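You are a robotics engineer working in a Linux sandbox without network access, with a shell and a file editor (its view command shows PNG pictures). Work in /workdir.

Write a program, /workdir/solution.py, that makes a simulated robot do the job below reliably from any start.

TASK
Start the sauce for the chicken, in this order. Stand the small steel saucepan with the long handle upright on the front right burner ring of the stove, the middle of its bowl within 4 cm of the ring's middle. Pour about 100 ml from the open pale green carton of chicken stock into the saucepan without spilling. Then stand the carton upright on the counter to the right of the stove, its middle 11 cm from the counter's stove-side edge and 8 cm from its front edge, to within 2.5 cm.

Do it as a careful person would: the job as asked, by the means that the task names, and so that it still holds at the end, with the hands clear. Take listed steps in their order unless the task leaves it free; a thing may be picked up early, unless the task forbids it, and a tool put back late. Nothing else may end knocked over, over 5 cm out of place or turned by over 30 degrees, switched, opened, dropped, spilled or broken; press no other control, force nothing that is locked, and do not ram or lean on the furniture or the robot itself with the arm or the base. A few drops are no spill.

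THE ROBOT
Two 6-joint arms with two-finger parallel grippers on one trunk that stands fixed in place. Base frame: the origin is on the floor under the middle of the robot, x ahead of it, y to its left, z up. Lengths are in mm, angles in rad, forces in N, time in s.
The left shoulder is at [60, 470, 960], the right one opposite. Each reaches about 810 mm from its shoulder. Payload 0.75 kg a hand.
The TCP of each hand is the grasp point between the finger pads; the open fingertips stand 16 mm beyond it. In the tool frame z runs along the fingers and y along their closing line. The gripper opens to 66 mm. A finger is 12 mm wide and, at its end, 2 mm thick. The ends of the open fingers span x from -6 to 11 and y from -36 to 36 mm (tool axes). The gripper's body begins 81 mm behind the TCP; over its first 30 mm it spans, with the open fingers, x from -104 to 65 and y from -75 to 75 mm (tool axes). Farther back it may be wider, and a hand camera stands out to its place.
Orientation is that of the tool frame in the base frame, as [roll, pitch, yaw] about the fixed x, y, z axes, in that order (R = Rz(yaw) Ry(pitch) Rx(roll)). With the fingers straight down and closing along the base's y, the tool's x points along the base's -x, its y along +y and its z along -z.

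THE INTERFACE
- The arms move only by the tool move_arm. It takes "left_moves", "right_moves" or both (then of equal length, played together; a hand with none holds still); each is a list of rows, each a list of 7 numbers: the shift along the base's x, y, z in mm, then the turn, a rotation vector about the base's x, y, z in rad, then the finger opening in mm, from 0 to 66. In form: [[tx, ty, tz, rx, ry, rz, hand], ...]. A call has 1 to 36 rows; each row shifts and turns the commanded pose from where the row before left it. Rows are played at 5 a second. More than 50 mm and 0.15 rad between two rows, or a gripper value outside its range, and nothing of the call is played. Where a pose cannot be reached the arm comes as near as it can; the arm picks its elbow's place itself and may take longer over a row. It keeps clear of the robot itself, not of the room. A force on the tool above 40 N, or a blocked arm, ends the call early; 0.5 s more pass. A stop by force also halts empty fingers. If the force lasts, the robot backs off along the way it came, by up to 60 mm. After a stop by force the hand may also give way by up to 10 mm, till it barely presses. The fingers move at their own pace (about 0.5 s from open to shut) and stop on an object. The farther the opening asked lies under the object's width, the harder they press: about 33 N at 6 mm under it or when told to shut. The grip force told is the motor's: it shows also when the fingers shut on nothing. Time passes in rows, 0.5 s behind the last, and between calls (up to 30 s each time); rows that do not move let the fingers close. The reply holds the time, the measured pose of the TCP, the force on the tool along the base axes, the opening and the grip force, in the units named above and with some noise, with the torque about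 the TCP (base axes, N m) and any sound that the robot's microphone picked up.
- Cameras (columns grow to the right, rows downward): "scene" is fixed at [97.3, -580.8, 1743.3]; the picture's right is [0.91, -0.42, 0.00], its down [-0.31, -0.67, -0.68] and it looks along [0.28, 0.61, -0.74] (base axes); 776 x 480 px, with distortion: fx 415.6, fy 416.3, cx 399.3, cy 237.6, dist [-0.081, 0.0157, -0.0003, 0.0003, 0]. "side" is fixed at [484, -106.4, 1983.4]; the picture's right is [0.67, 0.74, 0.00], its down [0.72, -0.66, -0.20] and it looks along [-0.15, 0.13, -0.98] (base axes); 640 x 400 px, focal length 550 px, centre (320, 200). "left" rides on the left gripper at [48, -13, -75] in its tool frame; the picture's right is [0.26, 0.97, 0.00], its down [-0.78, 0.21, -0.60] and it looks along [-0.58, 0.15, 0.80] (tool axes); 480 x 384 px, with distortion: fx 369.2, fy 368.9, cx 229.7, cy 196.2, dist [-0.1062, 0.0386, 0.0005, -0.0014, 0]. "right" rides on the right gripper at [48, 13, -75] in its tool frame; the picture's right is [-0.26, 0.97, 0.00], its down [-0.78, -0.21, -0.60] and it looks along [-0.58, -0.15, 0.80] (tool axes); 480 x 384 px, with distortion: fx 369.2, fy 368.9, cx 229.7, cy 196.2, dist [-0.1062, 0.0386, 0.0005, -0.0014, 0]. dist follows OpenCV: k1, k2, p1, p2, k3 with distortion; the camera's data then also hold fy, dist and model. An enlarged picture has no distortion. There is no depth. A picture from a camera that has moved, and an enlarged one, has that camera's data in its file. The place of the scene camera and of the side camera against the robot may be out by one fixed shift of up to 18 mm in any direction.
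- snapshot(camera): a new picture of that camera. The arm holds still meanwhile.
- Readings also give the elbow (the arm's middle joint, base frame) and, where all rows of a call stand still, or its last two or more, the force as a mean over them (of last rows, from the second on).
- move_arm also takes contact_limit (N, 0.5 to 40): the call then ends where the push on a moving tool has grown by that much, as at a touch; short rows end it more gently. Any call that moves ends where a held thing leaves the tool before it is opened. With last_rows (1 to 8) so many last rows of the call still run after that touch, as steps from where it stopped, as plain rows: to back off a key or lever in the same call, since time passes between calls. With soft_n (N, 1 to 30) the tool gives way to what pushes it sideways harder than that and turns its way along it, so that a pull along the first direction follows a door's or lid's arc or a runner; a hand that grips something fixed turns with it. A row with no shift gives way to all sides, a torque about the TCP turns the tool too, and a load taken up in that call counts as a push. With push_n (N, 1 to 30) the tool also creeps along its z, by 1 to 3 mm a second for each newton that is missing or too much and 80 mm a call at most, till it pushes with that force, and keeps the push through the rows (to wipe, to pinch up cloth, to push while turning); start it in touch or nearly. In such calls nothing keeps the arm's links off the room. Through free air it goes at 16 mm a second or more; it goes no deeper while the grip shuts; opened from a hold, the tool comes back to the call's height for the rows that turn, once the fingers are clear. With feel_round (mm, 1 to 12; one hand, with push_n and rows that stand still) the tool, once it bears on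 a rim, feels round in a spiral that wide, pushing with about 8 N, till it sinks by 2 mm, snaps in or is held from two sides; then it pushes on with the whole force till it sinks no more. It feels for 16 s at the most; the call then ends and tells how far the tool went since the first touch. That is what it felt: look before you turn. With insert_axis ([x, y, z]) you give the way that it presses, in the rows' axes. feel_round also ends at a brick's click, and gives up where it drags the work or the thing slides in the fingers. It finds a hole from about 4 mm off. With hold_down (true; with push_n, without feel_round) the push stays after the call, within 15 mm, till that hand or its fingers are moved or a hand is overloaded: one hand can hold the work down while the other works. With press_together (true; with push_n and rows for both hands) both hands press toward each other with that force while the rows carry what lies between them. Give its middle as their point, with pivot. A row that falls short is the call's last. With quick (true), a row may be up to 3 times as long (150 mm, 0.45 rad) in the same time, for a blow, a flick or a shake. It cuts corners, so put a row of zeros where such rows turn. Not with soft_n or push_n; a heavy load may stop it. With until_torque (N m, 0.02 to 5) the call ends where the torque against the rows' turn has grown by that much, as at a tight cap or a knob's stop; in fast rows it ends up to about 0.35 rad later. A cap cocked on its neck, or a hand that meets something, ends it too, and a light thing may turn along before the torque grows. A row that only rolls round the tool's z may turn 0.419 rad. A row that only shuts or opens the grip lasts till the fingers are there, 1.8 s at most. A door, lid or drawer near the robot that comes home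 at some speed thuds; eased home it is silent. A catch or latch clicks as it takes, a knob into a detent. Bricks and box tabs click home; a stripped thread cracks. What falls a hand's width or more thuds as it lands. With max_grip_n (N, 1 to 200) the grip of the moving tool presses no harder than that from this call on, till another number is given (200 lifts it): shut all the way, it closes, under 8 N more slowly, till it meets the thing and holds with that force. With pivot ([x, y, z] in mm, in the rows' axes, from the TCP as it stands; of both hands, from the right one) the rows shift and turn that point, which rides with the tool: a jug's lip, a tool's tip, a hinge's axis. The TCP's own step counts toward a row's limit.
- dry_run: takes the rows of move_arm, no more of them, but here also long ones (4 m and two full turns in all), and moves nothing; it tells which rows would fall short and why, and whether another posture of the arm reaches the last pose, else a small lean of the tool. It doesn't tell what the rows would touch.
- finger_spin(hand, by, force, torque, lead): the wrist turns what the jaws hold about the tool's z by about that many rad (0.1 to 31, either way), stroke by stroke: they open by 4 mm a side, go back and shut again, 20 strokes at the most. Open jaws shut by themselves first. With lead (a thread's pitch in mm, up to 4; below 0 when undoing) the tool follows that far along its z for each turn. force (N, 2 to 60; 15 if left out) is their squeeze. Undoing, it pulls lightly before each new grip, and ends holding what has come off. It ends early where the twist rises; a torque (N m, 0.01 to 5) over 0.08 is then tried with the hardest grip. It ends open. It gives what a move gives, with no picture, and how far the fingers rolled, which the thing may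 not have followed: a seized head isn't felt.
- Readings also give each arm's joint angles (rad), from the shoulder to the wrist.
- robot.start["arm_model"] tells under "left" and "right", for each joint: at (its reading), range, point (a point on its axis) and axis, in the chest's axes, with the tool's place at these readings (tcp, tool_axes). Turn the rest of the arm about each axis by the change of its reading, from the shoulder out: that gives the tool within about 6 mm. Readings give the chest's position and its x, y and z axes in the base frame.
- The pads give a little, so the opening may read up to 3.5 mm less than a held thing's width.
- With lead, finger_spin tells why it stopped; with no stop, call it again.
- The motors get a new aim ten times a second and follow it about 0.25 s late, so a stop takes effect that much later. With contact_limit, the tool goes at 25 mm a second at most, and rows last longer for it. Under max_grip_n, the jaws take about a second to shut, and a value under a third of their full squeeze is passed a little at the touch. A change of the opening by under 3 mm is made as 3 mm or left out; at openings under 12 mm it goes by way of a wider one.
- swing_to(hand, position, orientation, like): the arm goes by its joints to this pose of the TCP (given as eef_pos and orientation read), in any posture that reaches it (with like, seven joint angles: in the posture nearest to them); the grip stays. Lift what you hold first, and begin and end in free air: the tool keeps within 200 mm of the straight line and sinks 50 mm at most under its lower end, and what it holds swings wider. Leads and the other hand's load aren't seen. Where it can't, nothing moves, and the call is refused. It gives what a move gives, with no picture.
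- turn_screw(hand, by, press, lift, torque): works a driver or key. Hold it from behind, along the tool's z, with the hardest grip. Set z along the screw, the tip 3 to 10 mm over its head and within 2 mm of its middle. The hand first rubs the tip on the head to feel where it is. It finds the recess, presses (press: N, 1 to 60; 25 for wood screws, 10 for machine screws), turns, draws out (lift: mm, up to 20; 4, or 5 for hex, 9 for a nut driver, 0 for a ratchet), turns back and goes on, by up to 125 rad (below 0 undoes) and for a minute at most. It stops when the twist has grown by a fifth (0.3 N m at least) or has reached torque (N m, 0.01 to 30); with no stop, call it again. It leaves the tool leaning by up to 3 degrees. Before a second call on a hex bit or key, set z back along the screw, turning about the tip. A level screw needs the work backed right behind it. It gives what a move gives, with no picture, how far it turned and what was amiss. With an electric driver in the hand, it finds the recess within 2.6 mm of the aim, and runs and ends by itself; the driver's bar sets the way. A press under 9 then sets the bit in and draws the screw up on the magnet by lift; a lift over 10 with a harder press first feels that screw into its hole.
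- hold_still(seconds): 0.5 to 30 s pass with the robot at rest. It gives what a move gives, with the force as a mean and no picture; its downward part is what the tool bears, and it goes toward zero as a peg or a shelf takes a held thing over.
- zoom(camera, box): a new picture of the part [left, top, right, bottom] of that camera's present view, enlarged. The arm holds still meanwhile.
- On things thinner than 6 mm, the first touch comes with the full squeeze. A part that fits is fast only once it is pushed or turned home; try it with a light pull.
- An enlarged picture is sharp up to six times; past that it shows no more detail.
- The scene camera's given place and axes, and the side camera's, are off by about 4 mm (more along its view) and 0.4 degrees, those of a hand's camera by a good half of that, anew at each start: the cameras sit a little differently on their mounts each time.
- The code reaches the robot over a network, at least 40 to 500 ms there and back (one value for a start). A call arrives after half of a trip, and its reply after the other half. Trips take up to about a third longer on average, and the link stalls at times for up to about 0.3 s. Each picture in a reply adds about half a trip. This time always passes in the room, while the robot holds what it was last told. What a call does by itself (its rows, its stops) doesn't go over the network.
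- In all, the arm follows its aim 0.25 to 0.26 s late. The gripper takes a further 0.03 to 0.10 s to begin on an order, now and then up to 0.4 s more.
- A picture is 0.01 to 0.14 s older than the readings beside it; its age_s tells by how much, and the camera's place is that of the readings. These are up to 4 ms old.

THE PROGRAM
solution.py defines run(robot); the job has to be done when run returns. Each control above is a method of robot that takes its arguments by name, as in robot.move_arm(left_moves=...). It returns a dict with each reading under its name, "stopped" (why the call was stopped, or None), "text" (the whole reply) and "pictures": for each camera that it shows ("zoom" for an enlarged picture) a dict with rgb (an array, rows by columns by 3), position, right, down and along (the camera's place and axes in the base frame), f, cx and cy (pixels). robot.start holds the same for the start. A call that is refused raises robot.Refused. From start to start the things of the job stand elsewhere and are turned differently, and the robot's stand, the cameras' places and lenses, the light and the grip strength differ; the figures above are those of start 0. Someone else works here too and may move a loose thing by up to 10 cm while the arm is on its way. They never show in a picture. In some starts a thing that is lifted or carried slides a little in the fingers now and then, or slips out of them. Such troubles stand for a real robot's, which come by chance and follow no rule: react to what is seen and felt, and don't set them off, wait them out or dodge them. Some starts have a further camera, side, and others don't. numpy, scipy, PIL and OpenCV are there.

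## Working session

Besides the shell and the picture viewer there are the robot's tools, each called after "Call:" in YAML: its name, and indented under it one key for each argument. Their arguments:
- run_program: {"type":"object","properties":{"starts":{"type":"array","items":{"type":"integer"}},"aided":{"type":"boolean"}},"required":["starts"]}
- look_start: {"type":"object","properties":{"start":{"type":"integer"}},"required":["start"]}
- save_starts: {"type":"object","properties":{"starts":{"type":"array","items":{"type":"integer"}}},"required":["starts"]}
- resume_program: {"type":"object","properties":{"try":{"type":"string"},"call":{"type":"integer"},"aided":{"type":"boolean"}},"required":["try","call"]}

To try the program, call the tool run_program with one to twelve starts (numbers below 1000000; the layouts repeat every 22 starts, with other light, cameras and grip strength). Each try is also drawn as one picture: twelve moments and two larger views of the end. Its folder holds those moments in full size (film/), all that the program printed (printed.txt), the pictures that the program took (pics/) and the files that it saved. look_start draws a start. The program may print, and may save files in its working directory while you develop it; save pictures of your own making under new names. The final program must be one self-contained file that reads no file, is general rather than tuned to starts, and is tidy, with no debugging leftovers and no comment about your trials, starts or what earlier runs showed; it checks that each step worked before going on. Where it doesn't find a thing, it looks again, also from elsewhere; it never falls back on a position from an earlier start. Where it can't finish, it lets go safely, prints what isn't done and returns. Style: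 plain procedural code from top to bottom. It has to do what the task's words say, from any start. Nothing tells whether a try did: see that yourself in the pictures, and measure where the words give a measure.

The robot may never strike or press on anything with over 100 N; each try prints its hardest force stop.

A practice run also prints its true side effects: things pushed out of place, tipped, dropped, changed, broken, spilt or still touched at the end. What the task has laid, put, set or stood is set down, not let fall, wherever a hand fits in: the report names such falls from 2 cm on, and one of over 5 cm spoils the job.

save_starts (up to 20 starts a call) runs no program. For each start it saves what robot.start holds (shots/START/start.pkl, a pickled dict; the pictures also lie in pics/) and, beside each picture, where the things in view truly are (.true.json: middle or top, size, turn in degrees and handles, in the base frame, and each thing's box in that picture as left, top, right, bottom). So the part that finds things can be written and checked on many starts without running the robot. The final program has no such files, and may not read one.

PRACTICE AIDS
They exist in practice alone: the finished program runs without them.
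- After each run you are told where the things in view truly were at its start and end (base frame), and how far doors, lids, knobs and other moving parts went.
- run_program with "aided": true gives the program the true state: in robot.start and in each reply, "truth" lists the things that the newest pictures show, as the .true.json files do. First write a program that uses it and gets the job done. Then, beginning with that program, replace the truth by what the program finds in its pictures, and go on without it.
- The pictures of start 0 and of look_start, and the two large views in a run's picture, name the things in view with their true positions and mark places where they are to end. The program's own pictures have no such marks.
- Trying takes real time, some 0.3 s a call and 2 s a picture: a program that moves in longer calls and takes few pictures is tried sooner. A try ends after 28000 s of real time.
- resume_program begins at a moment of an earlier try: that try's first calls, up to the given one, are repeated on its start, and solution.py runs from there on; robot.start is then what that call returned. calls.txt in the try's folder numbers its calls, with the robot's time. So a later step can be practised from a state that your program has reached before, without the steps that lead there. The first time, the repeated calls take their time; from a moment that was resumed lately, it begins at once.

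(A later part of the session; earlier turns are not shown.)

Call:
run_program:
  starts: [4400,4401,4403,4405,4407,4408,4409,4413,4415,4417,4418,4419]

```text
start 4400: the program ran to its end; ended at 515 s after 407 calls; force stops 0; side effects: none; picture: runs/029_start4400/film.png
truly, at the start (base frame, mm): small saucepan middle [491.0, 181.0, 962.0], turned -87.0 degrees; front right burner top [510.0, 100.0, 912.0], turned -90.0 degrees; stock carton middle [462.0, -131.0, 1002.0], turned -90.0 degrees; kitchen counter middle [706.0, -1200.0, 949.0], turned -90.0 degrees; chicken breast middle [346.0, -514.0, 935.0]; chicken breast middle [342.0, -383.0, 929.0]; baking sheet middle [419.0, -524.0, 932.0], turned -72.0 degrees; chicken breast middle [455.0, -445.0, 935.0]; grinder head middle [573.0, -427.0, 1051.0], turned to 0.0 degrees (shut 0.0, open 360.0); hot water knob middle [579.0, -348.0, 1173.0], turned to 0.0 degrees (shut 0.0, open 90.0); chicken breast middle [406.0, -657.0, 938.0]; chicken breast middle [501.0, -599.0, 936.0]; pepper grinder middle [573.0, -427.0, 975.0], turned -38.0 degrees; steel milk jug middle [552.0, -266.0, 998.0], turned -85.0 degrees; carton cap middle [400.0, -50.0, 918.0], turned -90.0 degrees; drip grid middle [567.0, -249.0, 955.0], turned -90.0 degrees
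truly, at the end (base frame, mm): small saucepan middle [435.0, 81.0, 962.0], turned -176.0 degrees; front right burner top [510.0, 100.0, 912.0], turned -90.0 degrees; stock carton middle [428.0, -218.0, 1002.0], turned -179.0 degrees; kitchen counter middle [706.0, -1200.0, 949.0], turned -90.0 degrees; chicken breast middle [346.0, -514.0, 935.0]; chicken breast middle [342.0, -383.0, 929.0]; baking sheet middle [419.0, -524.0, 932.0], turned -72.0 degrees; chicken breast middle [455.0, -445.0, 935.0]; chicken breast middle [406.0, -657.0, 938.0]; chicken breast middle [501.0, -599.0, 936.0]; grinder head middle [573.0, -427.0, 1051.0], turned to 0.0 degrees (shut 0.0, open 360.0); hot water knob middle [579.0, -348.0, 1173.0], turned to 0.0 degrees (shut 0.0, open 90.0); pepper grinder middle [573.0, -427.0, 975.0], turned -38.0 degrees
truly, parts that move: grinder head turns from 0 (shut) to 360 (open) degrees: 0 at the start, 0 to 0 on the way, 0 at the end; hot water knob turns from 0 (shut) to 90 (open) degrees: 0 at the start, 0 to 0 on the way, 0 at the end; espresso power button slides from 0 (shut) to 2 (open) mm: -0 at the start, -0 to -0 on the way, -0 at the end; coffee button slides from 0 (shut) to 2 (open) mm: -0 at the start, -0 to -0 on the way, -0 at the end; microwave stop button slides from 0 (shut) to 2 (open) mm: -0 at the start, -0 to -0 on the way, -0 at the end; microwave start button slides from 0 (shut) to 2 (open) mm: -0 at the start, -0 to -0 on the way, -0 at the end; stove light button slides from 0 (shut) to 2 (open) mm: -0 at the start, -0 to -0 on the way, -0 at the end; microwave time dial turns from 0 (shut) to 300 (open) degrees: 0 at the start, 0 to 0 on the way, 0 at the end
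Done: about 95 ml are in the pan.

start 4401: the program ran to its end; ended at 851 s after 474 calls; force stops 0; side effects: none; picture: runs/029_start4401/film.png
truly, at the start (base frame, mm): small saucepan middle [508.0, 104.0, 962.0], turned -91.0 degrees; front right burner top [610.0, 0.0, 912.0], turned -90.0 degrees; stock carton middle [562.0, -231.0, 1002.0], turned -90.0 degrees; kitchen counter middle [806.0, -1300.0, 949.0], turned -90.0 degrees; chicken breast middle [442.0, -483.0, 929.0]; chicken breast middle [446.0, -614.0, 935.0]; chicken breast middle [555.0, -545.0, 935.0]; baking sheet middle [519.0, -624.0, 932.0], turned -72.0 degrees; hot water knob middle [679.0, -448.0, 1173.0], turned to 0.0 degrees (shut 0.0, open 90.0); grinder head middle [673.0, -527.0, 1051.0], turned to 0.0 degrees (shut 0.0, open 360.0); steel milk jug middle [652.0, -366.0, 998.0], turned -85.0 degrees; chicken breast middle [506.0, -757.0, 938.0]; pepper grinder middle [673.0, -527.0, 975.0], turned -38.0 degrees; egg middle [616.0, 681.0, 938.0], turned -100.0 degrees; chicken breast middle [601.0, -699.0, 936.0]; drip grid middle [667.0, -349.0, 955.0], turned -90.0 degrees
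truly, at the end (base frame, mm): small saucepan middle [533.0, -10.0, 962.0], turned -163.0 degrees; front right burner top [610.0, 0.0, 912.0], turned -90.0 degrees; stock carton middle [528.0, -312.0, 1002.0], turned 180.0 degrees; kitchen counter middle [806.0, -1300.0, 949.0], turned -90.0 degrees; chicken breast middle [442.0, -483.0, 929.0]; chicken breast middle [446.0, -614.0, 935.0]; baking sheet middle [519.0, -624.0, 932.0], turned -72.0 degrees; chicken breast middle [555.0, -545.0, 935.0]
truly, parts that move: hot water knob turns from 0 (shut) to 90 (open) degrees: 0 at the start, 0 to 0 on the way, 0 at the end; grinder head turns from 0 (shut) to 360 (open) degrees: 0 at the start, 0 to 0 on the way, 0 at the end; coffee button slides from 0 (shut) to 2 (open) mm: -0 at the start, -0 to -0 on the way, -0 at the end; espresso power button slides from 0 (shut) to 2 (open) mm: -0 at the start, -0 to -0 on the way, -0 at the end; microwave stop button slides from 0 (shut) to 2 (open) mm: -0 at the start, -0 to -0 on the way, -0 at the end; microwave start button slides from 0 (shut) to 2 (open) mm: -0 at the start, -0 to -0 on the way, -0 at the end; stove light button slides from 0 (shut) to 2 (open) mm: -0 at the start, -0 to -0 on the way, -0 at the end; microwave time dial turns from 0 (shut) to 300 (open) degrees: 0 at the start, 0 to 0 on the way, 0 at the end
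Trouble: the pan is not where it was.
Done: about 97 ml are in the pan.

start 4403: the program ran to its end; ended at 680 s after 410 calls; force stops 1, the hardest at 40 N; side effects: none; picture: runs/029_start4403/film.png
truly, at the start (base frame, mm): small saucepan middle [457.0, 187.0, 962.0], turned 93.0 degrees; front right burner top [510.0, -100.0, 912.0], turned -90.0 degrees; stock carton middle [462.0, -331.0, 1002.0], turned -90.0 degrees; kitchen counter middle [706.0, -1400.0, 949.0], turned -90.0 degrees; carton cap middle [400.0, -250.0, 918.0], turned -90.0 degrees; egg middle [516.0, 581.0, 938.0], turned -100.0 degrees; egg middle [516.0, 636.0, 938.0], turned -102.0 degrees; egg dish middle [550.0, 600.0, 925.0], turned -90.0 degrees; egg middle [589.0, 581.0, 938.0], turned -103.0 degrees; microwave stop button middle [587.0, -213.0, 1464.0], slid to -0.0 (shut 0.0, open 2.0); microwave start button middle [587.0, -165.0, 1464.0], slid to -0.0 (shut 0.0, open 2.0); stove light button middle [587.0, -260.0, 1464.0], slid to -0.0 (shut 0.0, open 2.0); egg middle [589.0, 636.0, 938.0], turned -104.0 degrees; steel milk jug middle [552.0, -466.0, 998.0], turned -85.0 degrees; glass oil bottle middle [575.0, 780.0, 1048.0], turned -50.0 degrees; microwave time dial middle [577.0, -213.0, 1548.0], turned to 0.0 degrees (shut 0.0, open 300.0)
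truly, at the end (base frame, mm): small saucepan middle [493.0, -41.0, 962.0], turned 110.0 degrees; front right burner top [510.0, -100.0, 912.0], turned -90.0 degrees; stock carton middle [430.0, -421.0, 1002.0], turned 178.0 degrees; kitchen counter middle [706.0, -1400.0, 949.0], turned -90.0 degrees; chicken breast middle [342.0, -583.0, 929.0]; chicken breast middle [346.0, -715.0, 935.0]; carton cap middle [400.0, -250.0, 918.0], turned -90.0 degrees; chicken breast middle [454.0, -645.0, 935.0]; steel milk jug middle [552.0, -466.0, 998.0], turned -85.0 degrees; egg middle [516.0, 581.0, 938.0], turned -100.0 degrees; baking sheet middle [419.0, -724.0, 932.0], turned -73.0 degrees; egg middle [516.0, 636.0, 938.0], turned -102.0 degrees; coffee button middle [589.0, -349.0, 1132.0], slid to -0.0 (shut 0.0, open 2.0); espresso power button middle [589.0, -349.0, 1182.0], slid to -0.0 (shut 0.0, open 2.0); drip grid middle [567.0, -449.0, 955.0], turned -90.0 degrees; grinder head middle [573.0, -627.0, 1051.0], turned to 0.0 degrees (shut 0.0, open 360.0)
truly, parts that move: microwave stop button slides from 0 (shut) to 2 (open) mm: -0 at the start, -0 to -0 on the way, -0 at the end; microwave start button slides from 0 (shut) to 2 (open) mm: -0 at the start, -0 to -0 on the way, -0 at the end; stove light button slides from 0 (shut) to 2 (open) mm: -0 at the start, -0 to -0 on the way, -0 at the end; microwave time dial turns from 0 (shut) to 300 (open) degrees: 0 at the start, 0 to 0 on the way, 0 at the end; grinder head turns from 0 (shut) to 360 (open) degrees: 0 at the start, 0 to 0 on the way, 0 at the end; coffee button slides from 0 (shut) to 2 (open) mm: -0 at the start, -0 to -0 on the way, -0 at the end; espresso power button slides from 0 (shut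) to 2 (open) mm: -0 at the start, -0 to -0 on the way, -0 at the end; oven door turns from 0 (shut) to 88 (open) degrees: -0 at the start, -0 to -0 on the way, -0 at the end
Done: about 99 ml are in the pan.

start 4405: the program ran to its end; ended at 650 s after 508 calls; force stops 0; side effects: none; picture: runs/029_start4405/film.png
truly, at the start (base frame, mm): small saucepan middle [482.0, 115.0, 962.0], turned 85.0 degrees; front right burner top [510.0, -100.0, 912.0], turned -90.0 degrees; stock carton middle [462.0, -331.0, 1002.0], turned -90.0 degrees; kitchen counter middle [706.0, -1400.0, 949.0], turned -90.0 degrees; espresso power button middle [589.0, -349.0, 1182.0], slid to -0.0 (shut 0.0, open 2.0); coffee button middle [589.0, -349.0, 1132.0], slid to -0.0 (shut 0.0, open 2.0); carton cap middle [400.0, -250.0, 918.0], turned -90.0 degrees; egg middle [516.0, 581.0, 938.0], turned -100.0 degrees; egg middle [516.0, 636.0, 938.0], turned -102.0 degrees; egg dish middle [550.0, 600.0, 925.0], turned -90.0 degrees; steel milk jug middle [552.0, -466.0, 998.0], turned -85.0 degrees; egg middle [589.0, 581.0, 938.0], turned -103.0 degrees; hot water knob middle [579.0, -548.0, 1173.0], turned to 0.0 degrees (shut 0.0, open 90.0); stove light button middle [587.0, -260.0, 1464.0], slid to -0.0 (shut 0.0, open 2.0); egg middle [589.0, 636.0, 938.0], turned -104.0 degrees; microwave stop button middle [587.0, -213.0, 1464.0], slid to -0.0 (shut 0.0, open 2.0)
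truly, at the end (base frame, mm): small saucepan middle [489.0, -23.0, 962.0], turned 111.0 degrees; front right burner top [510.0, -100.0, 912.0], turned -90.0 degrees; stock carton middle [427.0, -414.0, 1002.0], turned -1.0 degrees; kitchen counter middle [706.0, -1400.0, 949.0], turned -90.0 degrees; chicken breast middle [342.0, -583.0, 929.0]; chicken breast middle [346.0, -715.0, 935.0]; carton cap middle [400.0, -250.0, 918.0], turned -90.0 degrees; chicken breast middle [454.0, -645.0, 935.0]; steel milk jug middle [552.0, -466.0, 998.0], turned -85.0 degrees; egg middle [516.0, 581.0, 938.0], turned -100.0 degrees; baking sheet middle [419.0, -724.0, 932.0], turned -73.0 degrees; hot water knob middle [579.0, -548.0, 1173.0], turned to 0.0 degrees (shut 0.0, open 90.0); egg middle [516.0, 636.0, 938.0], turned -102.0 degrees; coffee button middle [589.0, -349.0, 1132.0], slid to -0.0 (shut 0.0, open 2.0); drip grid middle [567.0, -449.0, 955.0], turned -90.0 degrees; espresso power button middle [589.0, -349.0, 1182.0], slid to -0.0 (shut 0.0, open 2.0)
truly, parts that move: espresso power button slides from 0 (shut) to 2 (open) mm: -0 at the start, -0 to -0 on the way, -0 at the end; coffee button slides from 0 (shut) to 2 (open) mm: -0 at the start, -0 to -0 on the way, -0 at the end; hot water knob turns from 0 (shut) to 90 (open) degrees: 0 at the start, 0 to 0 on the way, 0 at the end; stove light button slides from 0 (shut) to 2 (open) mm: -0 at the start, -0 to -0 on the way, -0 at the end; microwave stop button slides from 0 (shut) to 2 (open) mm: -0 at the start, -0 to -0 on the way, -0 at the end; microwave start button slides from 0 (shut) to 2 (open) mm: -0 at the start, -0 to -0 on the way, -0 at the end; oven temperature dial turns from 0 (shut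) to 300 (open) degrees: 0 at the start, 0 to 0 on the way, 0 at the end; oven door turns from 0 (shut) to 88 (open) degrees: -0 at the start, -0 to -0 on the way, -0 at the end
Trouble: the pan is not where it was.
Done: about 101 ml are in the pan.

start 4407: the program ran to its end; ended at 533 s after 405 calls; force stops 0; side effects: none; picture: runs/029_start4407/film.png
truly, at the start (base frame, mm): small saucepan middle [486.0, 185.0, 962.0], turned -94.0 degrees; front right burner top [510.0, 100.0, 912.0], turned -90.0 degrees; stock carton middle [462.0, -131.0, 1002.0], turned -90.0 degrees; kitchen counter middle [706.0, -1200.0, 949.0], turned -90.0 degrees; chicken breast middle [346.0, -514.0, 935.0]; chicken breast middle [342.0, -383.0, 929.0]; baking sheet middle [419.0, -524.0, 932.0], turned -72.0 degrees; chicken breast middle [455.0, -445.0, 935.0]; grinder head middle [573.0, -427.0, 1051.0], turned to 0.0 degrees (shut 0.0, open 360.0); chicken breast middle [406.0, -657.0, 938.0]; chicken breast middle [501.0, -599.0, 936.0]; pepper grinder middle [573.0, -427.0, 975.0], turned -38.0 degrees; steel milk jug middle [552.0, -266.0, 998.0], turned -85.0 degrees; drip grid middle [567.0, -249.0, 955.0], turned -90.0 degrees; drip tray middle [567.0, -249.0, 934.0], turned -90.0 degrees; sugar bowl lid middle [686.0, -530.0, 981.0], turned 10.0 degrees
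truly, at the end (base frame, mm): small saucepan middle [431.0, 77.0, 962.0], turned -175.0 degrees; front right burner top [510.0, 100.0, 912.0], turned -90.0 degrees; stock carton middle [429.0, -210.0, 1002.0], turned 179.0 degrees; kitchen counter middle [706.0, -1200.0, 949.0], turned -90.0 degrees; chicken breast middle [346.0, -514.0, 935.0]; chicken breast middle [342.0, -383.0, 929.0]; baking sheet middle [419.0, -524.0, 932.0], turned -72.0 degrees; chicken breast middle [455.0, -445.0, 935.0]; chicken breast middle [406.0, -657.0, 938.0]; chicken breast middle [501.0, -599.0, 936.0]; grinder head middle [573.0, -427.0, 1051.0], turned to 0.0 degrees (shut 0.0, open 360.0); pepper grinder middle [573.0, -427.0, 975.0], turned -38.0 degrees
truly, parts that move: grinder head turns from 0 (shut) to 360 (open) degrees: 0 at the start, 0 to 0 on the way, 0 at the end; microwave stop button slides from 0 (shut) to 2 (open) mm: -0 at the start, -0 to -0 on the way, -0 at the end; microwave start button slides from 0 (shut) to 2 (open) mm: -0 at the start, -0 to -0 on the way, -0 at the end; stove light button slides from 0 (shut) to 2 (open) mm: -0 at the start, -0 to -0 on the way, -0 at the end; microwave time dial turns from 0 (shut) to 300 (open) degrees: 0 at the start, 0 to 0 on the way, 0 at the end; coffee button slides from 0 (shut) to 2 (open) mm: -0 at the start, -0 to -0 on the way, -0 at the end; espresso power button slides from 0 (shut) to 2 (open) mm: -0 at the start, -0 to -0 on the way, -0 at the end; hot water knob turns from 0 (shut) to 90 (open) degrees: 0 at the start, 0 to 0 on the way, 0 at the end
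Done: about 101 ml are in the pan.

start 4408: the program ran to its end; ended at 620 s after 479 calls; force stops 0; side effects: none; picture: runs/029_start4408/film.png
truly, at the start (base frame, mm): small saucepan middle [556.0, 348.0, 962.0], turned 95.0 degrees; front right burner top [560.0, 150.0, 912.0], turned -90.0 degrees; stock carton middle [512.0, -81.0, 1002.0], turned -90.0 degrees; kitchen counter middle [756.0, -1150.0, 949.0], turned -90.0 degrees; chicken breast middle [396.0, -464.0, 935.0]; chicken breast middle [392.0, -333.0, 929.0]; baking sheet middle [469.0, -474.0, 932.0], turned -72.0 degrees; chicken breast middle [456.0, -607.0, 938.0]; chicken breast middle [505.0, -395.0, 935.0]; chicken breast middle [551.0, -549.0, 936.0]; grinder head middle [623.0, -377.0, 1051.0], turned to 0.0 degrees (shut 0.0, open 360.0); hot water knob middle [629.0, -298.0, 1173.0], turned to 0.0 degrees (shut 0.0, open 90.0); carton cap middle [450.0, 0.0, 918.0], turned -90.0 degrees; pepper grinder middle [623.0, -377.0, 975.0], turned -38.0 degrees; steel milk jug middle [602.0, -216.0, 998.0], turned -85.0 degrees
truly, at the end (base frame, mm): small saucepan middle [519.0, 222.0, 962.0], turned 114.0 degrees; front right burner top [560.0, 150.0, 912.0], turned -90.0 degrees; stock carton middle [476.0, -159.0, 1002.0], turned -180.0 degrees; kitchen counter middle [756.0, -1150.0, 949.0], turned -90.0 degrees; chicken breast middle [396.0, -464.0, 935.0]; chicken breast middle [392.0, -333.0, 929.0]; baking sheet middle [469.0, -474.0, 932.0], turned -72.0 degrees; chicken breast middle [456.0, -607.0, 938.0]; chicken breast middle [505.0, -395.0, 935.0]; chicken breast middle [551.0, -549.0, 936.0]
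truly, parts that move: grinder head turns from 0 (shut) to 360 (open) degrees: 0 at the start, 0 to 0 on the way, 0 at the end; hot water knob turns from 0 (shut) to 90 (open) degrees: 0 at the start, 0 to 0 on the way, 0 at the end; coffee button slides from 0 (shut) to 2 (open) mm: -0 at the start, -0 to -0 on the way, -0 at the end; espresso power button slides from 0 (shut) to 2 (open) mm: -0 at the start, -0 to -0 on the way, -0 at the end; microwave stop button slides from 0 (shut) to 2 (open) mm: -0 at the start, -0 to -0 on the way, -0 at the end; stove light button slides from 0 (shut) to 2 (open) mm: -0 at the start, -0 to -0 on the way, -0 at the end; microwave start button slides from 0 (shut) to 2 (open) mm: -0 at the start, -0 to -0 on the way, -0 at the end; microwave time dial turns from 0 (shut) to 300 (open) degrees: 0 at the start, 0 to 0 on the way, 0 at the end
Trouble: the carton has slid down in the fingers.
Done: about 98 ml are in the pan.

start 4409: the program ran to its end; ended at 570 s after 422 calls; force stops 0; side effects: none; picture: runs/029_start4409/film.png
truly, at the start (base frame, mm): small saucepan middle [475.0, 192.0, 962.0], turned -86.0 degrees; front right burner top [510.0, 50.0, 912.0], turned -90.0 degrees; stock carton middle [462.0, -181.0, 1002.0], turned -90.0 degrees; kitchen counter middle [706.0, -1250.0, 949.0], turned -90.0 degrees; chicken breast middle [342.0, -433.0, 929.0]; chicken breast middle [346.0, -564.0, 935.0]; chicken breast middle [455.0, -495.0, 935.0]; baking sheet middle [419.0, -574.0, 932.0], turned -72.0 degrees; grinder head middle [573.0, -477.0, 1051.0], turned to 0.0 degrees (shut 0.0, open 360.0); pepper grinder middle [573.0, -477.0, 975.0], turned -38.0 degrees; chicken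 breast middle [406.0, -707.0, 938.0]; steel milk jug middle [552.0, -316.0, 998.0], turned -85.0 degrees; chicken breast middle [501.0, -649.0, 936.0]; drip grid middle [567.0, -299.0, 955.0], turned -90.0 degrees; espresso power button middle [589.0, -199.0, 1182.0], slid to -0.0 (shut 0.0, open 2.0); drip tray middle [567.0, -299.0, 934.0], turned -90.0 degrees
truly, at the end (base frame, mm): small saucepan middle [422.0, 65.0, 962.0], turned 164.0 degrees; front right burner top [510.0, 50.0, 912.0], turned -90.0 degrees; stock carton middle [428.0, -265.0, 1002.0], turned -179.0 degrees; kitchen counter middle [706.0, -1250.0, 949.0], turned -90.0 degrees; chicken breast middle [342.0, -433.0, 929.0]; chicken breast middle [346.0, -564.0, 935.0]; baking sheet middle [419.0, -574.0, 932.0], turned -72.0 degrees; chicken breast middle [455.0, -495.0, 935.0]; chicken breast middle [406.0, -707.0, 938.0]; grinder head middle [573.0, -477.0, 1051.0], turned to 0.0 degrees (shut 0.0, open 360.0); chicken breast middle [501.0, -649.0, 936.0]; pepper grinder middle [573.0, -477.0, 975.0], turned -38.0 degrees; steel milk jug middle [552.0, -316.0, 998.0], turned -85.0 degrees
truly, parts that move: grinder head turns from 0 (shut) to 360 (open) degrees: 0 at the start, 0 to 0 on the way, 0 at the end; espresso power button slides from 0 (shut) to 2 (open) mm: -0 at the start, -0 to -0 on the way, -0 at the end; microwave stop button slides from 0 (shut) to 2 (open) mm: -0 at the start, -0 to -0 on the way, -0 at the end; microwave start button slides from 0 (shut) to 2 (open) mm: -0 at the start, -0 to -0 on the way, -0 at the end; stove light button slides from 0 (shut) to 2 (open) mm: -0 at the start, -0 to -0 on the way, -0 at the end; microwave time dial turns from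 0 (shut) to 300 (open) degrees: 0 at the start, 0 to 0 on the way, 0 at the end; baking drawer slides from 0 (shut) to 420 (open) mm: 0 at the start, 0 to 0 on the way, 0 at the end; coffee button slides from 0 (shut) to 2 (open) mm: -0 at the start, -0 to -0 on the way, -0 at the end
Done: about 99 ml are in the pan.

start 4413: the program ran to its end; ended at 604 s after 455 calls; force stops 1, the hardest at 40 N; side effects: none; picture: runs/029_start4413/film.png
truly, at the start (base frame, mm): small saucepan middle [523.0, 114.0, 962.0], turned -91.0 degrees; front right burner top [560.0, -50.0, 912.0], turned -90.0 degrees; stock carton middle [512.0, -281.0, 1002.0], turned -90.0 degrees; kitchen counter middle [756.0, -1350.0, 949.0], turned -90.0 degrees; chicken breast middle [392.0, -533.0, 929.0]; chicken breast middle [396.0, -664.0, 935.0]; chicken breast middle [505.0, -595.0, 935.0]; hot water knob middle [629.0, -498.0, 1173.0], turned to 0.0 degrees (shut 0.0, open 90.0); steel milk jug middle [602.0, -416.0, 998.0], turned -85.0 degrees; baking sheet middle [469.0, -674.0, 932.0], turned -72.0 degrees; grinder head middle [623.0, -577.0, 1051.0], turned to 0.0 degrees (shut 0.0, open 360.0); egg middle [566.0, 631.0, 938.0], turned -100.0 degrees; carton cap middle [450.0, -200.0, 918.0], turned -90.0 degrees; drip grid middle [617.0, -399.0, 955.0], turned -90.0 degrees; pepper grinder middle [623.0, -577.0, 975.0], turned -38.0 degrees; egg middle [566.0, 686.0, 938.0], turned -102.0 degrees
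truly, at the end (base frame, mm): small saucepan middle [500.0, -62.0, 962.0], turned -164.0 degrees; front right burner top [560.0, -50.0, 912.0], turned -90.0 degrees; stock carton middle [476.0, -376.0, 1002.0], turned 178.0 degrees; kitchen counter middle [756.0, -1350.0, 949.0], turned -90.0 degrees; chicken breast middle [392.0, -533.0, 929.0]; chicken breast middle [396.0, -664.0, 935.0]; chicken breast middle [505.0, -595.0, 935.0]; baking sheet middle [469.0, -674.0, 932.0], turned -72.0 degrees; carton cap middle [450.0, -200.0, 918.0], turned -90.0 degrees
truly, parts that move: hot water knob turns from 0 (shut) to 90 (open) degrees: 0 at the start, 0 to 0 on the way, 0 at the end; grinder head turns from 0 (shut) to 360 (open) degrees: 0 at the start, 0 to 0 on the way, 0 at the end; microwave stop button slides from 0 (shut) to 2 (open) mm: -0 at the start, -0 to -0 on the way, -0 at the end; microwave start button slides from 0 (shut) to 2 (open) mm: -0 at the start, -0 to -0 on the way, -0 at the end; stove light button slides from 0 (shut) to 2 (open) mm: -0 at the start, -0 to -0 on the way, -0 at the end; microwave time dial turns from 0 (shut) to 300 (open) degrees: 0 at the start, 0 to 0 on the way, 0 at the end; oven door turns from 0 (shut) to 88 (open) degrees: -0 at the start, -0 to -0 on the way, -0 at the end; microwave door turns from 0 (shut) to 92 (open) degrees: 0 at the start, 0 to 0 on the way, 0 at the end
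Done: about 105 ml are in the pan.

start 4415: the program ran to its end; ended at 651 s after 501 calls; force stops 0; side effects: none; picture: runs/029_start4415/film.png
truly, at the start (base frame, mm): small saucepan middle [556.0, 66.0, 962.0], turned 85.0 degrees; front right burner top [560.0, -150.0, 912.0], turned -90.0 degrees; stock carton middle [512.0, -381.0, 1002.0], turned -90.0 degrees; kitchen counter middle [756.0, -1450.0, 949.0], turned -90.0 degrees; carton cap middle [450.0, -300.0, 918.0], turned -90.0 degrees; egg middle [566.0, 531.0, 938.0], turned -100.0 degrees; espresso power button middle [639.0, -399.0, 1182.0], slid to -0.0 (shut 0.0, open 2.0); egg middle [566.0, 586.0, 938.0], turned -102.0 degrees; coffee button middle [639.0, -399.0, 1132.0], slid to -0.0 (shut 0.0, open 2.0); egg dish middle [600.0, 550.0, 925.0], turned -90.0 degrees; egg middle [639.0, 531.0, 938.0], turned -103.0 degrees; egg middle [639.0, 586.0, 938.0], turned -104.0 degrees; stove light button middle [637.0, -310.0, 1464.0], slid to -0.0 (shut 0.0, open 2.0); microwave stop button middle [637.0, -263.0, 1464.0], slid to -0.0 (shut 0.0, open 2.0); microwave start button middle [637.0, -215.0, 1464.0], slid to -0.0 (shut 0.0, open 2.0); steel milk jug middle [602.0, -516.0, 998.0], turned -85.0 degrees
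truly, at the end (base frame, mm): small saucepan middle [526.0, -76.0, 962.0], turned 112.0 degrees; front right burner top [560.0, -150.0, 912.0], turned -90.0 degrees; stock carton middle [480.0, -463.0, 1002.0], turned 178.0 degrees; kitchen counter middle [756.0, -1450.0, 949.0], turned -90.0 degrees; chicken breast middle [392.0, -633.0, 929.0]; carton cap middle [450.0, -300.0, 918.0], turned -90.0 degrees; chicken breast middle [396.0, -765.0, 935.0]
truly, parts that move: espresso power button slides from 0 (shut) to 2 (open) mm: -0 at the start, -0 to -0 on the way, -0 at the end; coffee button slides from 0 (shut) to 2 (open) mm: -0 at the start, -0 to -0 on the way, -0 at the end; stove light button slides from 0 (shut) to 2 (open) mm: -0 at the start, -0 to -0 on the way, -0 at the end; microwave stop button slides from 0 (shut) to 2 (open) mm: -0 at the start, -0 to -0 on the way, -0 at the end; microwave start button slides from 0 (shut) to 2 (open) mm: -0 at the start, -0 to -0 on the way, -0 at the end; hot water knob turns from 0 (shut) to 90 (open) degrees: 0 at the start, 0 to 0 on the way, 0 at the end; microwave time dial turns from 0 (shut) to 300 (open) degrees: 0 at the start, 0 to 0 on the way, 0 at the end; microwave door turns from 0 (shut) to 92 (open) degrees: 0 at the start, 0 to 0 on the way, 0 at the end
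Done: about 104 ml are in the pan.

start 4417: the program ran to its end; ended at 653 s after 460 calls; force stops 0; side effects: none; picture: runs/029_start4417/film.png
truly, at the start (base frame, mm): small saucepan middle [551.0, 297.0, 962.0], turned 95.0 degrees; front right burner top [560.0, 50.0, 912.0], turned -90.0 degrees; stock carton middle [512.0, -181.0, 1002.0], turned -90.0 degrees; kitchen counter middle [756.0, -1250.0, 949.0], turned -90.0 degrees; chicken breast middle [392.0, -433.0, 929.0]; chicken breast middle [396.0, -564.0, 935.0]; chicken breast middle [505.0, -495.0, 935.0]; baking sheet middle [469.0, -574.0, 932.0], turned -72.0 degrees; hot water knob middle [629.0, -398.0, 1173.0], turned to 0.0 degrees (shut 0.0, open 90.0); grinder head middle [623.0, -477.0, 1051.0], turned to 0.0 degrees (shut 0.0, open 360.0); chicken breast middle [456.0, -707.0, 938.0]; pepper grinder middle [623.0, -477.0, 975.0], turned -38.0 degrees; chicken breast middle [551.0, -649.0, 936.0]; steel milk jug middle [602.0, -316.0, 998.0], turned -85.0 degrees; drip grid middle [617.0, -299.0, 955.0], turned -90.0 degrees; egg middle [566.0, 731.0, 938.0], turned -100.0 degrees
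truly, at the end (base frame, mm): small saucepan middle [541.0, 127.0, 962.0], turned 112.0 degrees; front right burner top [560.0, 50.0, 912.0], turned -90.0 degrees; stock carton middle [480.0, -251.0, 1002.0], turned -177.0 degrees; kitchen counter middle [756.0, -1250.0, 949.0], turned -90.0 degrees; chicken breast middle [392.0, -433.0, 929.0]; chicken breast middle [396.0, -564.0, 935.0]; baking sheet middle [469.0, -574.0, 932.0], turned -72.0 degrees; chicken breast middle [505.0, -495.0, 935.0]; chicken breast middle [456.0, -707.0, 938.0]
truly, parts that move: hot water knob turns from 0 (shut) to 90 (open) degrees: 0 at the start, 0 to 0 on the way, 0 at the end; grinder head turns from 0 (shut) to 360 (open) degrees: 0 at the start, 0 to 0 on the way, 0 at the end; coffee button slides from 0 (shut) to 2 (open) mm: -0 at the start, -0 to -0 on the way, -0 at the end; espresso power button slides from 0 (shut) to 2 (open) mm: -0 at the start, -0 to -0 on the way, -0 at the end; microwave stop button slides from 0 (shut) to 2 (open) mm: -0 at the start, -0 to -0 on the way, -0 at the end; microwave start button slides from 0 (shut) to 2 (open) mm: -0 at the start, -0 to -0 on the way, -0 at the end; stove light button slides from 0 (shut) to 2 (open) mm: -0 at the start, -0 to -0 on the way, -0 at the end; microwave time dial turns from 0 (shut) to 300 (open) degrees: 0 at the start, 0 to 0 on the way, 0 at the end
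Trouble: the pan slipped out of the fingers.
Done: about 98 ml are in the pan.

start 4418: the program ran to its end; ended at 512 s after 400 calls; force stops 0; side effects: none; picture: runs/029_start4418/film.png
truly, at the start (base frame, mm): small saucepan middle [483.0, 333.0, 962.0], turned 89.0 degrees; front right burner top [560.0, 150.0, 912.0], turned -90.0 degrees; stock carton middle [512.0, -81.0, 1002.0], turned -90.0 degrees; kitchen counter middle [756.0, -1150.0, 949.0], turned -90.0 degrees; chicken breast middle [396.0, -464.0, 935.0]; chicken breast middle [392.0, -333.0, 929.0]; baking sheet middle [469.0, -474.0, 932.0], turned -72.0 degrees; chicken breast middle [456.0, -607.0, 938.0]; chicken breast middle [505.0, -395.0, 935.0]; chicken breast middle [551.0, -549.0, 936.0]; grinder head middle [623.0, -377.0, 1051.0], turned to 0.0 degrees (shut 0.0, open 360.0); pepper grinder middle [623.0, -377.0, 975.0], turned -38.0 degrees; steel milk jug middle [602.0, -216.0, 998.0], turned -85.0 degrees
truly, at the end (base frame, mm): small saucepan middle [519.0, 218.0, 962.0], turned 112.0 degrees; front right burner top [560.0, 150.0, 912.0], turned -90.0 degrees; stock carton middle [480.0, -162.0, 1002.0], turned -178.0 degrees; kitchen counter middle [756.0, -1150.0, 949.0], turned -90.0 degrees; chicken breast middle [396.0, -464.0, 935.0]; chicken breast middle [392.0, -333.0, 929.0]; baking sheet middle [469.0, -474.0, 932.0], turned -72.0 degrees; chicken breast middle [456.0, -607.0, 938.0]; chicken breast middle [505.0, -395.0, 935.0]; chicken breast middle [551.0, -549.0, 936.0]
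truly, parts that move: grinder head turns from 0 (shut) to 360 (open) degrees: 0 at the start, 0 to 0 on the way, 0 at the end; coffee button slides from 0 (shut) to 2 (open) mm: -0 at the start, -0 to -0 on the way, -0 at the end; espresso power button slides from 0 (shut) to 2 (open) mm: -0 at the start, -0 to -0 on the way, -0 at the end; microwave stop button slides from 0 (shut) to 2 (open) mm: -0 at the start, -0 to -0 on the way, -0 at the end; microwave start button slides from 0 (shut) to 2 (open) mm: -0 at the start, -0 to -0 on the way, -0 at the end; stove light button slides from 0 (shut) to 2 (open) mm: -0 at the start, -0 to -0 on the way, -0 at the end; microwave time dial turns from 0 (shut) to 300 (open) degrees: 0 at the start, 0 to 0 on the way, 0 at the end; oven door turns from 0 (shut) to 88 (open) degrees: -0 at the start, -0 to -0 on the way, -0 at the end
Done: about 97 ml are in the pan.

start 4419: the program ran to its end; ended at 634 s after 447 calls; force stops 0; side effects: none; picture: runs/029_start4419/film.png
truly, at the start (base frame, mm): small saucepan middle [527.0, 237.0, 962.0], turned -86.0 degrees; front right burner top [510.0, 100.0, 912.0], turned -90.0 degrees; stock carton middle [462.0, -131.0, 1002.0], turned -90.0 degrees; kitchen counter middle [706.0, -1200.0, 949.0], turned -90.0 degrees; chicken breast middle [346.0, -514.0, 935.0]; chicken breast middle [342.0, -383.0, 929.0]; baking sheet middle [419.0, -524.0, 932.0], turned -72.0 degrees; chicken breast middle [455.0, -445.0, 935.0]; grinder head middle [573.0, -427.0, 1051.0], turned to 0.0 degrees (shut 0.0, open 360.0); hot water knob middle [579.0, -348.0, 1173.0], turned to 0.0 degrees (shut 0.0, open 90.0); chicken breast middle [406.0,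 -657.0, 938.0]; chicken breast middle [501.0, -599.0, 936.0]; pepper grinder middle [573.0, -427.0, 975.0], turned -38.0 degrees; steel milk jug middle [552.0, -266.0, 998.0], turned -85.0 degrees; drip grid middle [567.0, -249.0, 955.0], turned -90.0 degrees; drip tray middle [567.0, -249.0, 934.0], turned -90.0 degrees
truly, at the end (base frame, mm): small saucepan middle [431.0, 91.0, 962.0], turned -173.0 degrees; front right burner top [510.0, 100.0, 912.0], turned -90.0 degrees; stock carton middle [427.0, -216.0, 1002.0], turned -179.0 degrees; kitchen counter middle [706.0, -1200.0, 949.0], turned -90.0 degrees; chicken breast middle [346.0, -514.0, 935.0]; chicken breast middle [342.0, -383.0, 929.0]; baking sheet middle [419.0, -524.0, 932.0], turned -72.0 degrees; chicken breast middle [455.0, -445.0, 935.0]; chicken breast middle [406.0, -657.0, 938.0]; chicken breast middle [501.0, -599.0, 936.0]; grinder head middle [573.0, -427.0, 1051.0], turned to 0.0 degrees (shut 0.0, open 360.0); hot water knob middle [579.0, -348.0, 1173.0], turned to 0.0 degrees (shut 0.0, open 90.0); pepper grinder middle [573.0, -427.0, 975.0], turned -38.0 degrees
truly, parts that move: grinder head turns from 0 (shut) to 360 (open) degrees: 0 at the start, 0 to 0 on the way, 0 at the end; hot water knob turns from 0 (shut) to 90 (open) degrees: 0 at the start, 0 to 0 on the way, 0 at the end; microwave stop button slides from 0 (shut) to 2 (open) mm: -0 at the start, -0 to -0 on the way, -0 at the end; microwave start button slides from 0 (shut) to 2 (open) mm: -0 at the start, -0 to -0 on the way, -0 at the end; stove light button slides from 0 (shut) to 2 (open) mm: -0 at the start, -0 to -0 on the way, -0 at the end; microwave time dial turns from 0 (shut) to 300 (open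) degrees: 0 at the start, 0 to 0 on the way, 0 at the end; coffee button slides from 0 (shut) to 2 (open) mm: -0 at the start, -0 to -0 on the way, -0 at the end; espresso power button slides from 0 (shut) to 2 (open) mm: -0 at the start, -0 to -0 on the way, -0 at the end
Done: about 105 ml are in the pan.
```

```bash
cd /workdir; export OMP_NUM_THREADS=1; cat dev/t75.py; cat dev/t74.py; python3 dev/t75.py <<E
4400 435 81 -176 510 100 428 -218
4401 533 -10 -163 610 0 528 -312
4403 493 -41 110 510 -100 430 -421
4405 489 -23 111 510 -100 427 -414
4407 431 77 -175 510 100 429 -210
4408 519 222 114 560 150 476 -159
4409 422 65 164 510 50 428 -265
4413 500 -62 -164 560 -50 476 -376
4415 526 -76 112 560 -150 480 -463
4417 541 127 112 560 50 480 -251
4418 519 218 112 560 150 480 -162
4419 431 91 -173 510 100 427 -216
E
```

```text
import sys,numpy as np
for l in sys.stdin:
    s,px,py,yaw,bx,by,cx,cy=map(float,l.split()); y=np.radians(yaw)
    print(int(s),'pan %.0f'%np.hypot(px-84*np.cos(y)-bx,py-84*np.sin(y)-by),'carton %.0f'%np.hypot(cx-bx+80,cy-by+310))
# audit of clean runs: last left zoom -> unrolled wall with ml marks
exec(open('/workdir/dev/lib.py').read())
import os,json
ims=[]; todo=[]
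for d in sorted(glob.glob(f'/workdir/runs/{sys.argv[1]}*')):
    js=sorted(glob.glob(d+'/pics/*_zoom.json'),key=lambda f:int(os.path.basename(f).split('_')[0]))
    sc=np.array(json.load(open(d+'/pics/000_scene.json'))['position'])
    js=[f for f in js if np.linalg.norm(np.array(json.load(open(f))['position'])-sc)>50]
    P=[np.array(json.load(open(f))['position']) for f in js]; mid=np.median(P,0); js=[f for f,q in zip(js,P) if np.linalg.norm(q-mid)<30]
    for f in js[-int((sys.argv+['1'])[2]):]: todo.append((d,f))
for d,f in todo:
    p=json.load(open(f)); rgb=cv2.imread(f[:-4]+'png')[...,::-1].copy(); p['rgb']=rgb
    v=dict(p,camera='left',eye=camera_pose(p),image=cv2.GaussianBlur(rgb.astype(np.float32),(0,0),0.8),free=np.ones(rgb.shape[:2],np.float32)); v['pivot']=v['eye'][:3,3]
    h,w=rgb.shape[:2]; ray=v['eye'][:3,:3]@[(w/2-p['cx'])/p['f'],(h/2-p['cy'])/p['f'],1]; c=v['pivot']+ray*(WORKTOP+48-v['pivot'][2])/ray[2]
    g,sh=locate(v,rim_outline,np.r_[c[:2],WORKTOP,0,0,0,0],np.array([14,14,10,0,.04,.04,.02]))
    g,sh=locate(v,rim_outline,g,np.array([3,3,2,0,.01,.01,.005]))
    eye=eye_in(v,g)[:3,3]; ml=stock_seen(v,g); print(os.path.basename(d),os.path.basename(f),f'rim {sh:.2f} ml',ml and round(ml))
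    hs=np.arange(0,30,0.15)[::-1]
    wall=np.array([arc(70.5,z,250,np.arctan2(-eye[1],-eye[0]),0.9) for z in hs])
    im=sample(v['image'],drawn(v,g,wall.reshape(-1,3))[0]).reshape(*wall.shape)
    im=np.ascontiguousarray(np.clip((im-im.mean((0,1)))*2.5+(150,130,90),0,255).astype(np.uint8)[...,::-1])
    for z,t in ((5.8,'0'),(10.6,'75'),(12.2,'100'),(13.8,'125')):
        y=int((29.9-z)/.15); cv2.line(im,(0,y),(14,y),(0,0,255),1); cv2.line(im,(235,y),(250,y),(0,0,255),1); cv2.putText(im,t,(16,y+4),0,.35,(0,0,255))
    cv2.putText(im,os.path.basename(d)[9:],(3,16),0,.6,(255,0,0),2)
    ims.append(np.hstack([cv2.resize(rgb[...,::-1],(250,200)),im]))
mont(ims,'/workdir/dev/m1.png',3)
4400 pan 16 carton 8
4401 pan 15 carton 3
4403 pan 23 carton 11
4405 pan 9 carton 5
4407 pan 16 carton 1
4408 pan 8 carton 4
4409 pan 11 carton 5
4413 pan 24 carton 16
4415 pan 5 carton 3
4417 pan 12 carton 9
4418 pan 14 carton 2
4419 pan 5 carton 7
```

```bash
cd /workdir; export OMP_NUM_THREADS=1; timeout 300 python3 dev/t74.py 029
```

```text
029_start4400 373_zoom.json rim 0.93 ml 98
029_start4401 443_zoom.json rim 0.93 ml 101
029_start4403 381_zoom.json rim 0.89 ml 101
029_start4405 457_zoom.json rim 0.90 ml 107
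029_start4407 376_zoom.json rim 0.95 ml 104
029_start4408 447_zoom.json rim 0.98 ml 98
029_start4409 392_zoom.json rim 0.94 ml 98
029_start4413 419_zoom.json rim 0.95 ml 129
029_start4415 405_zoom.json rim 0.87 ml 104
029_start4417 431_zoom.json rim 0.93 ml 95
029_start4418 372_zoom.json rim 0.96 ml 104
029_start4419 422_zoom.json rim 0.98 ml 110
```

View /workdir/dev/m1.png

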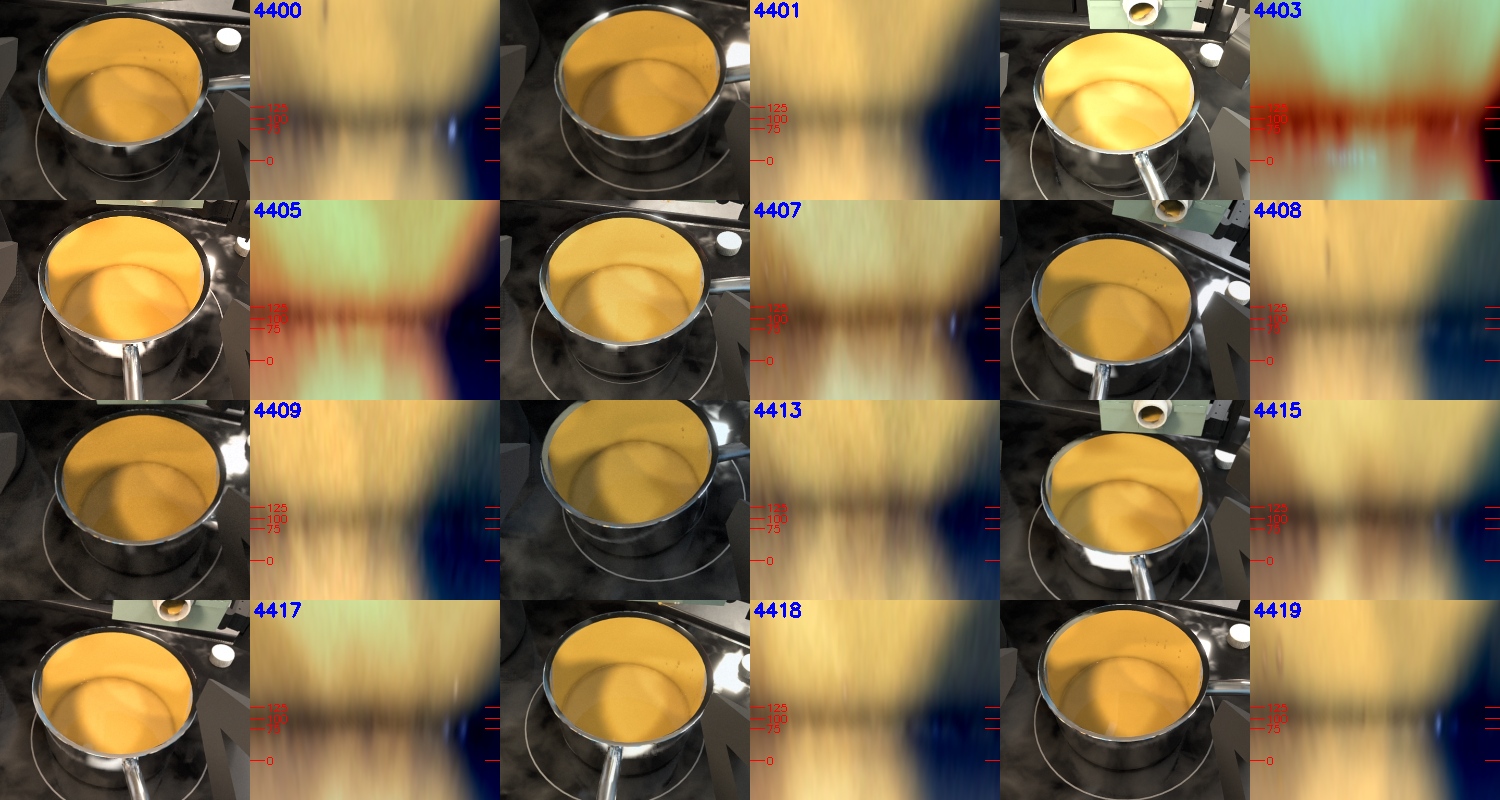

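View /workdir/runs/029_start4413/film.png

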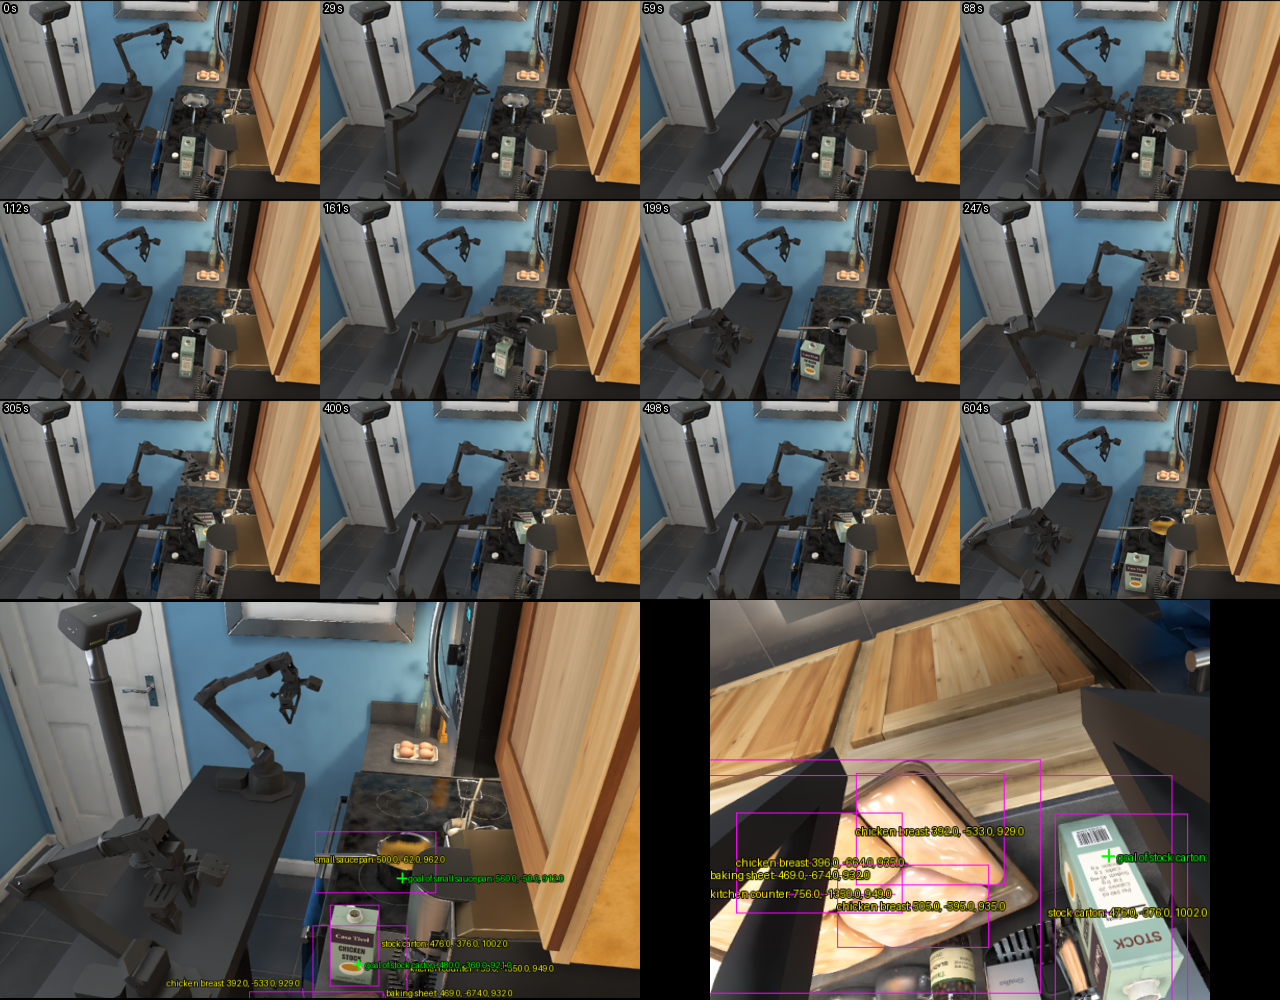

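View /workdir/runs/029_start4417/film.png

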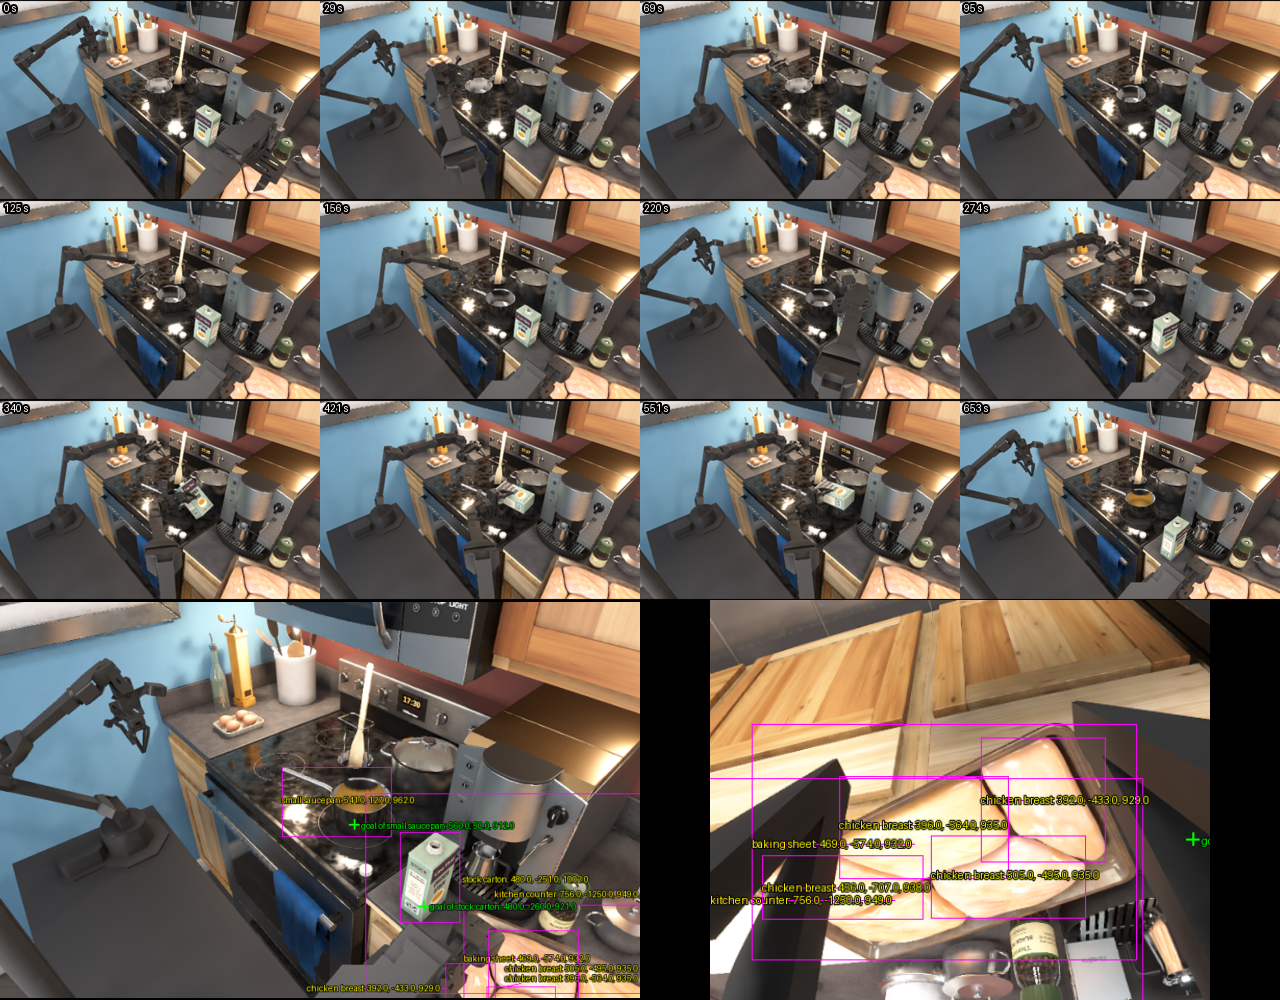

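```bash
cd /workdir; export OMP_NUM_THREADS=1; timeout 200 python3 dev/t74.py 029_start4413 9; grep -n -i "force\|stop" runs/029_start4413/calls.txt | cut -c1-260 | head -5;  grep -n -i "force\|stop" runs/029_start4403/calls.txt | cut -c1-260| head -5; head -3 runs/029_start4413/calls.txt | cut -c1-300
```

```text
029_start4413 331_zoom.json rim 0.45 ml None
029_start4413 343_zoom.json rim 0.42 ml None
029_start4413 347_zoom.json rim 0.61 ml None
029_start4413 359_zoom.json rim 0.61 ml None
029_start4413 364_zoom.json rim 0.97 ml None
029_start4413 378_zoom.json rim 0.96 ml 82
029_start4413 392_zoom.json rim 0.85 ml 122
029_start4413 406_zoom.json rim 0.96 ml 129
029_start4413 419_zoom.json rim 0.95 ml 129
1 2.3 s move_arm
2 4.2 s move_arm
3 4.3 s zoom
```

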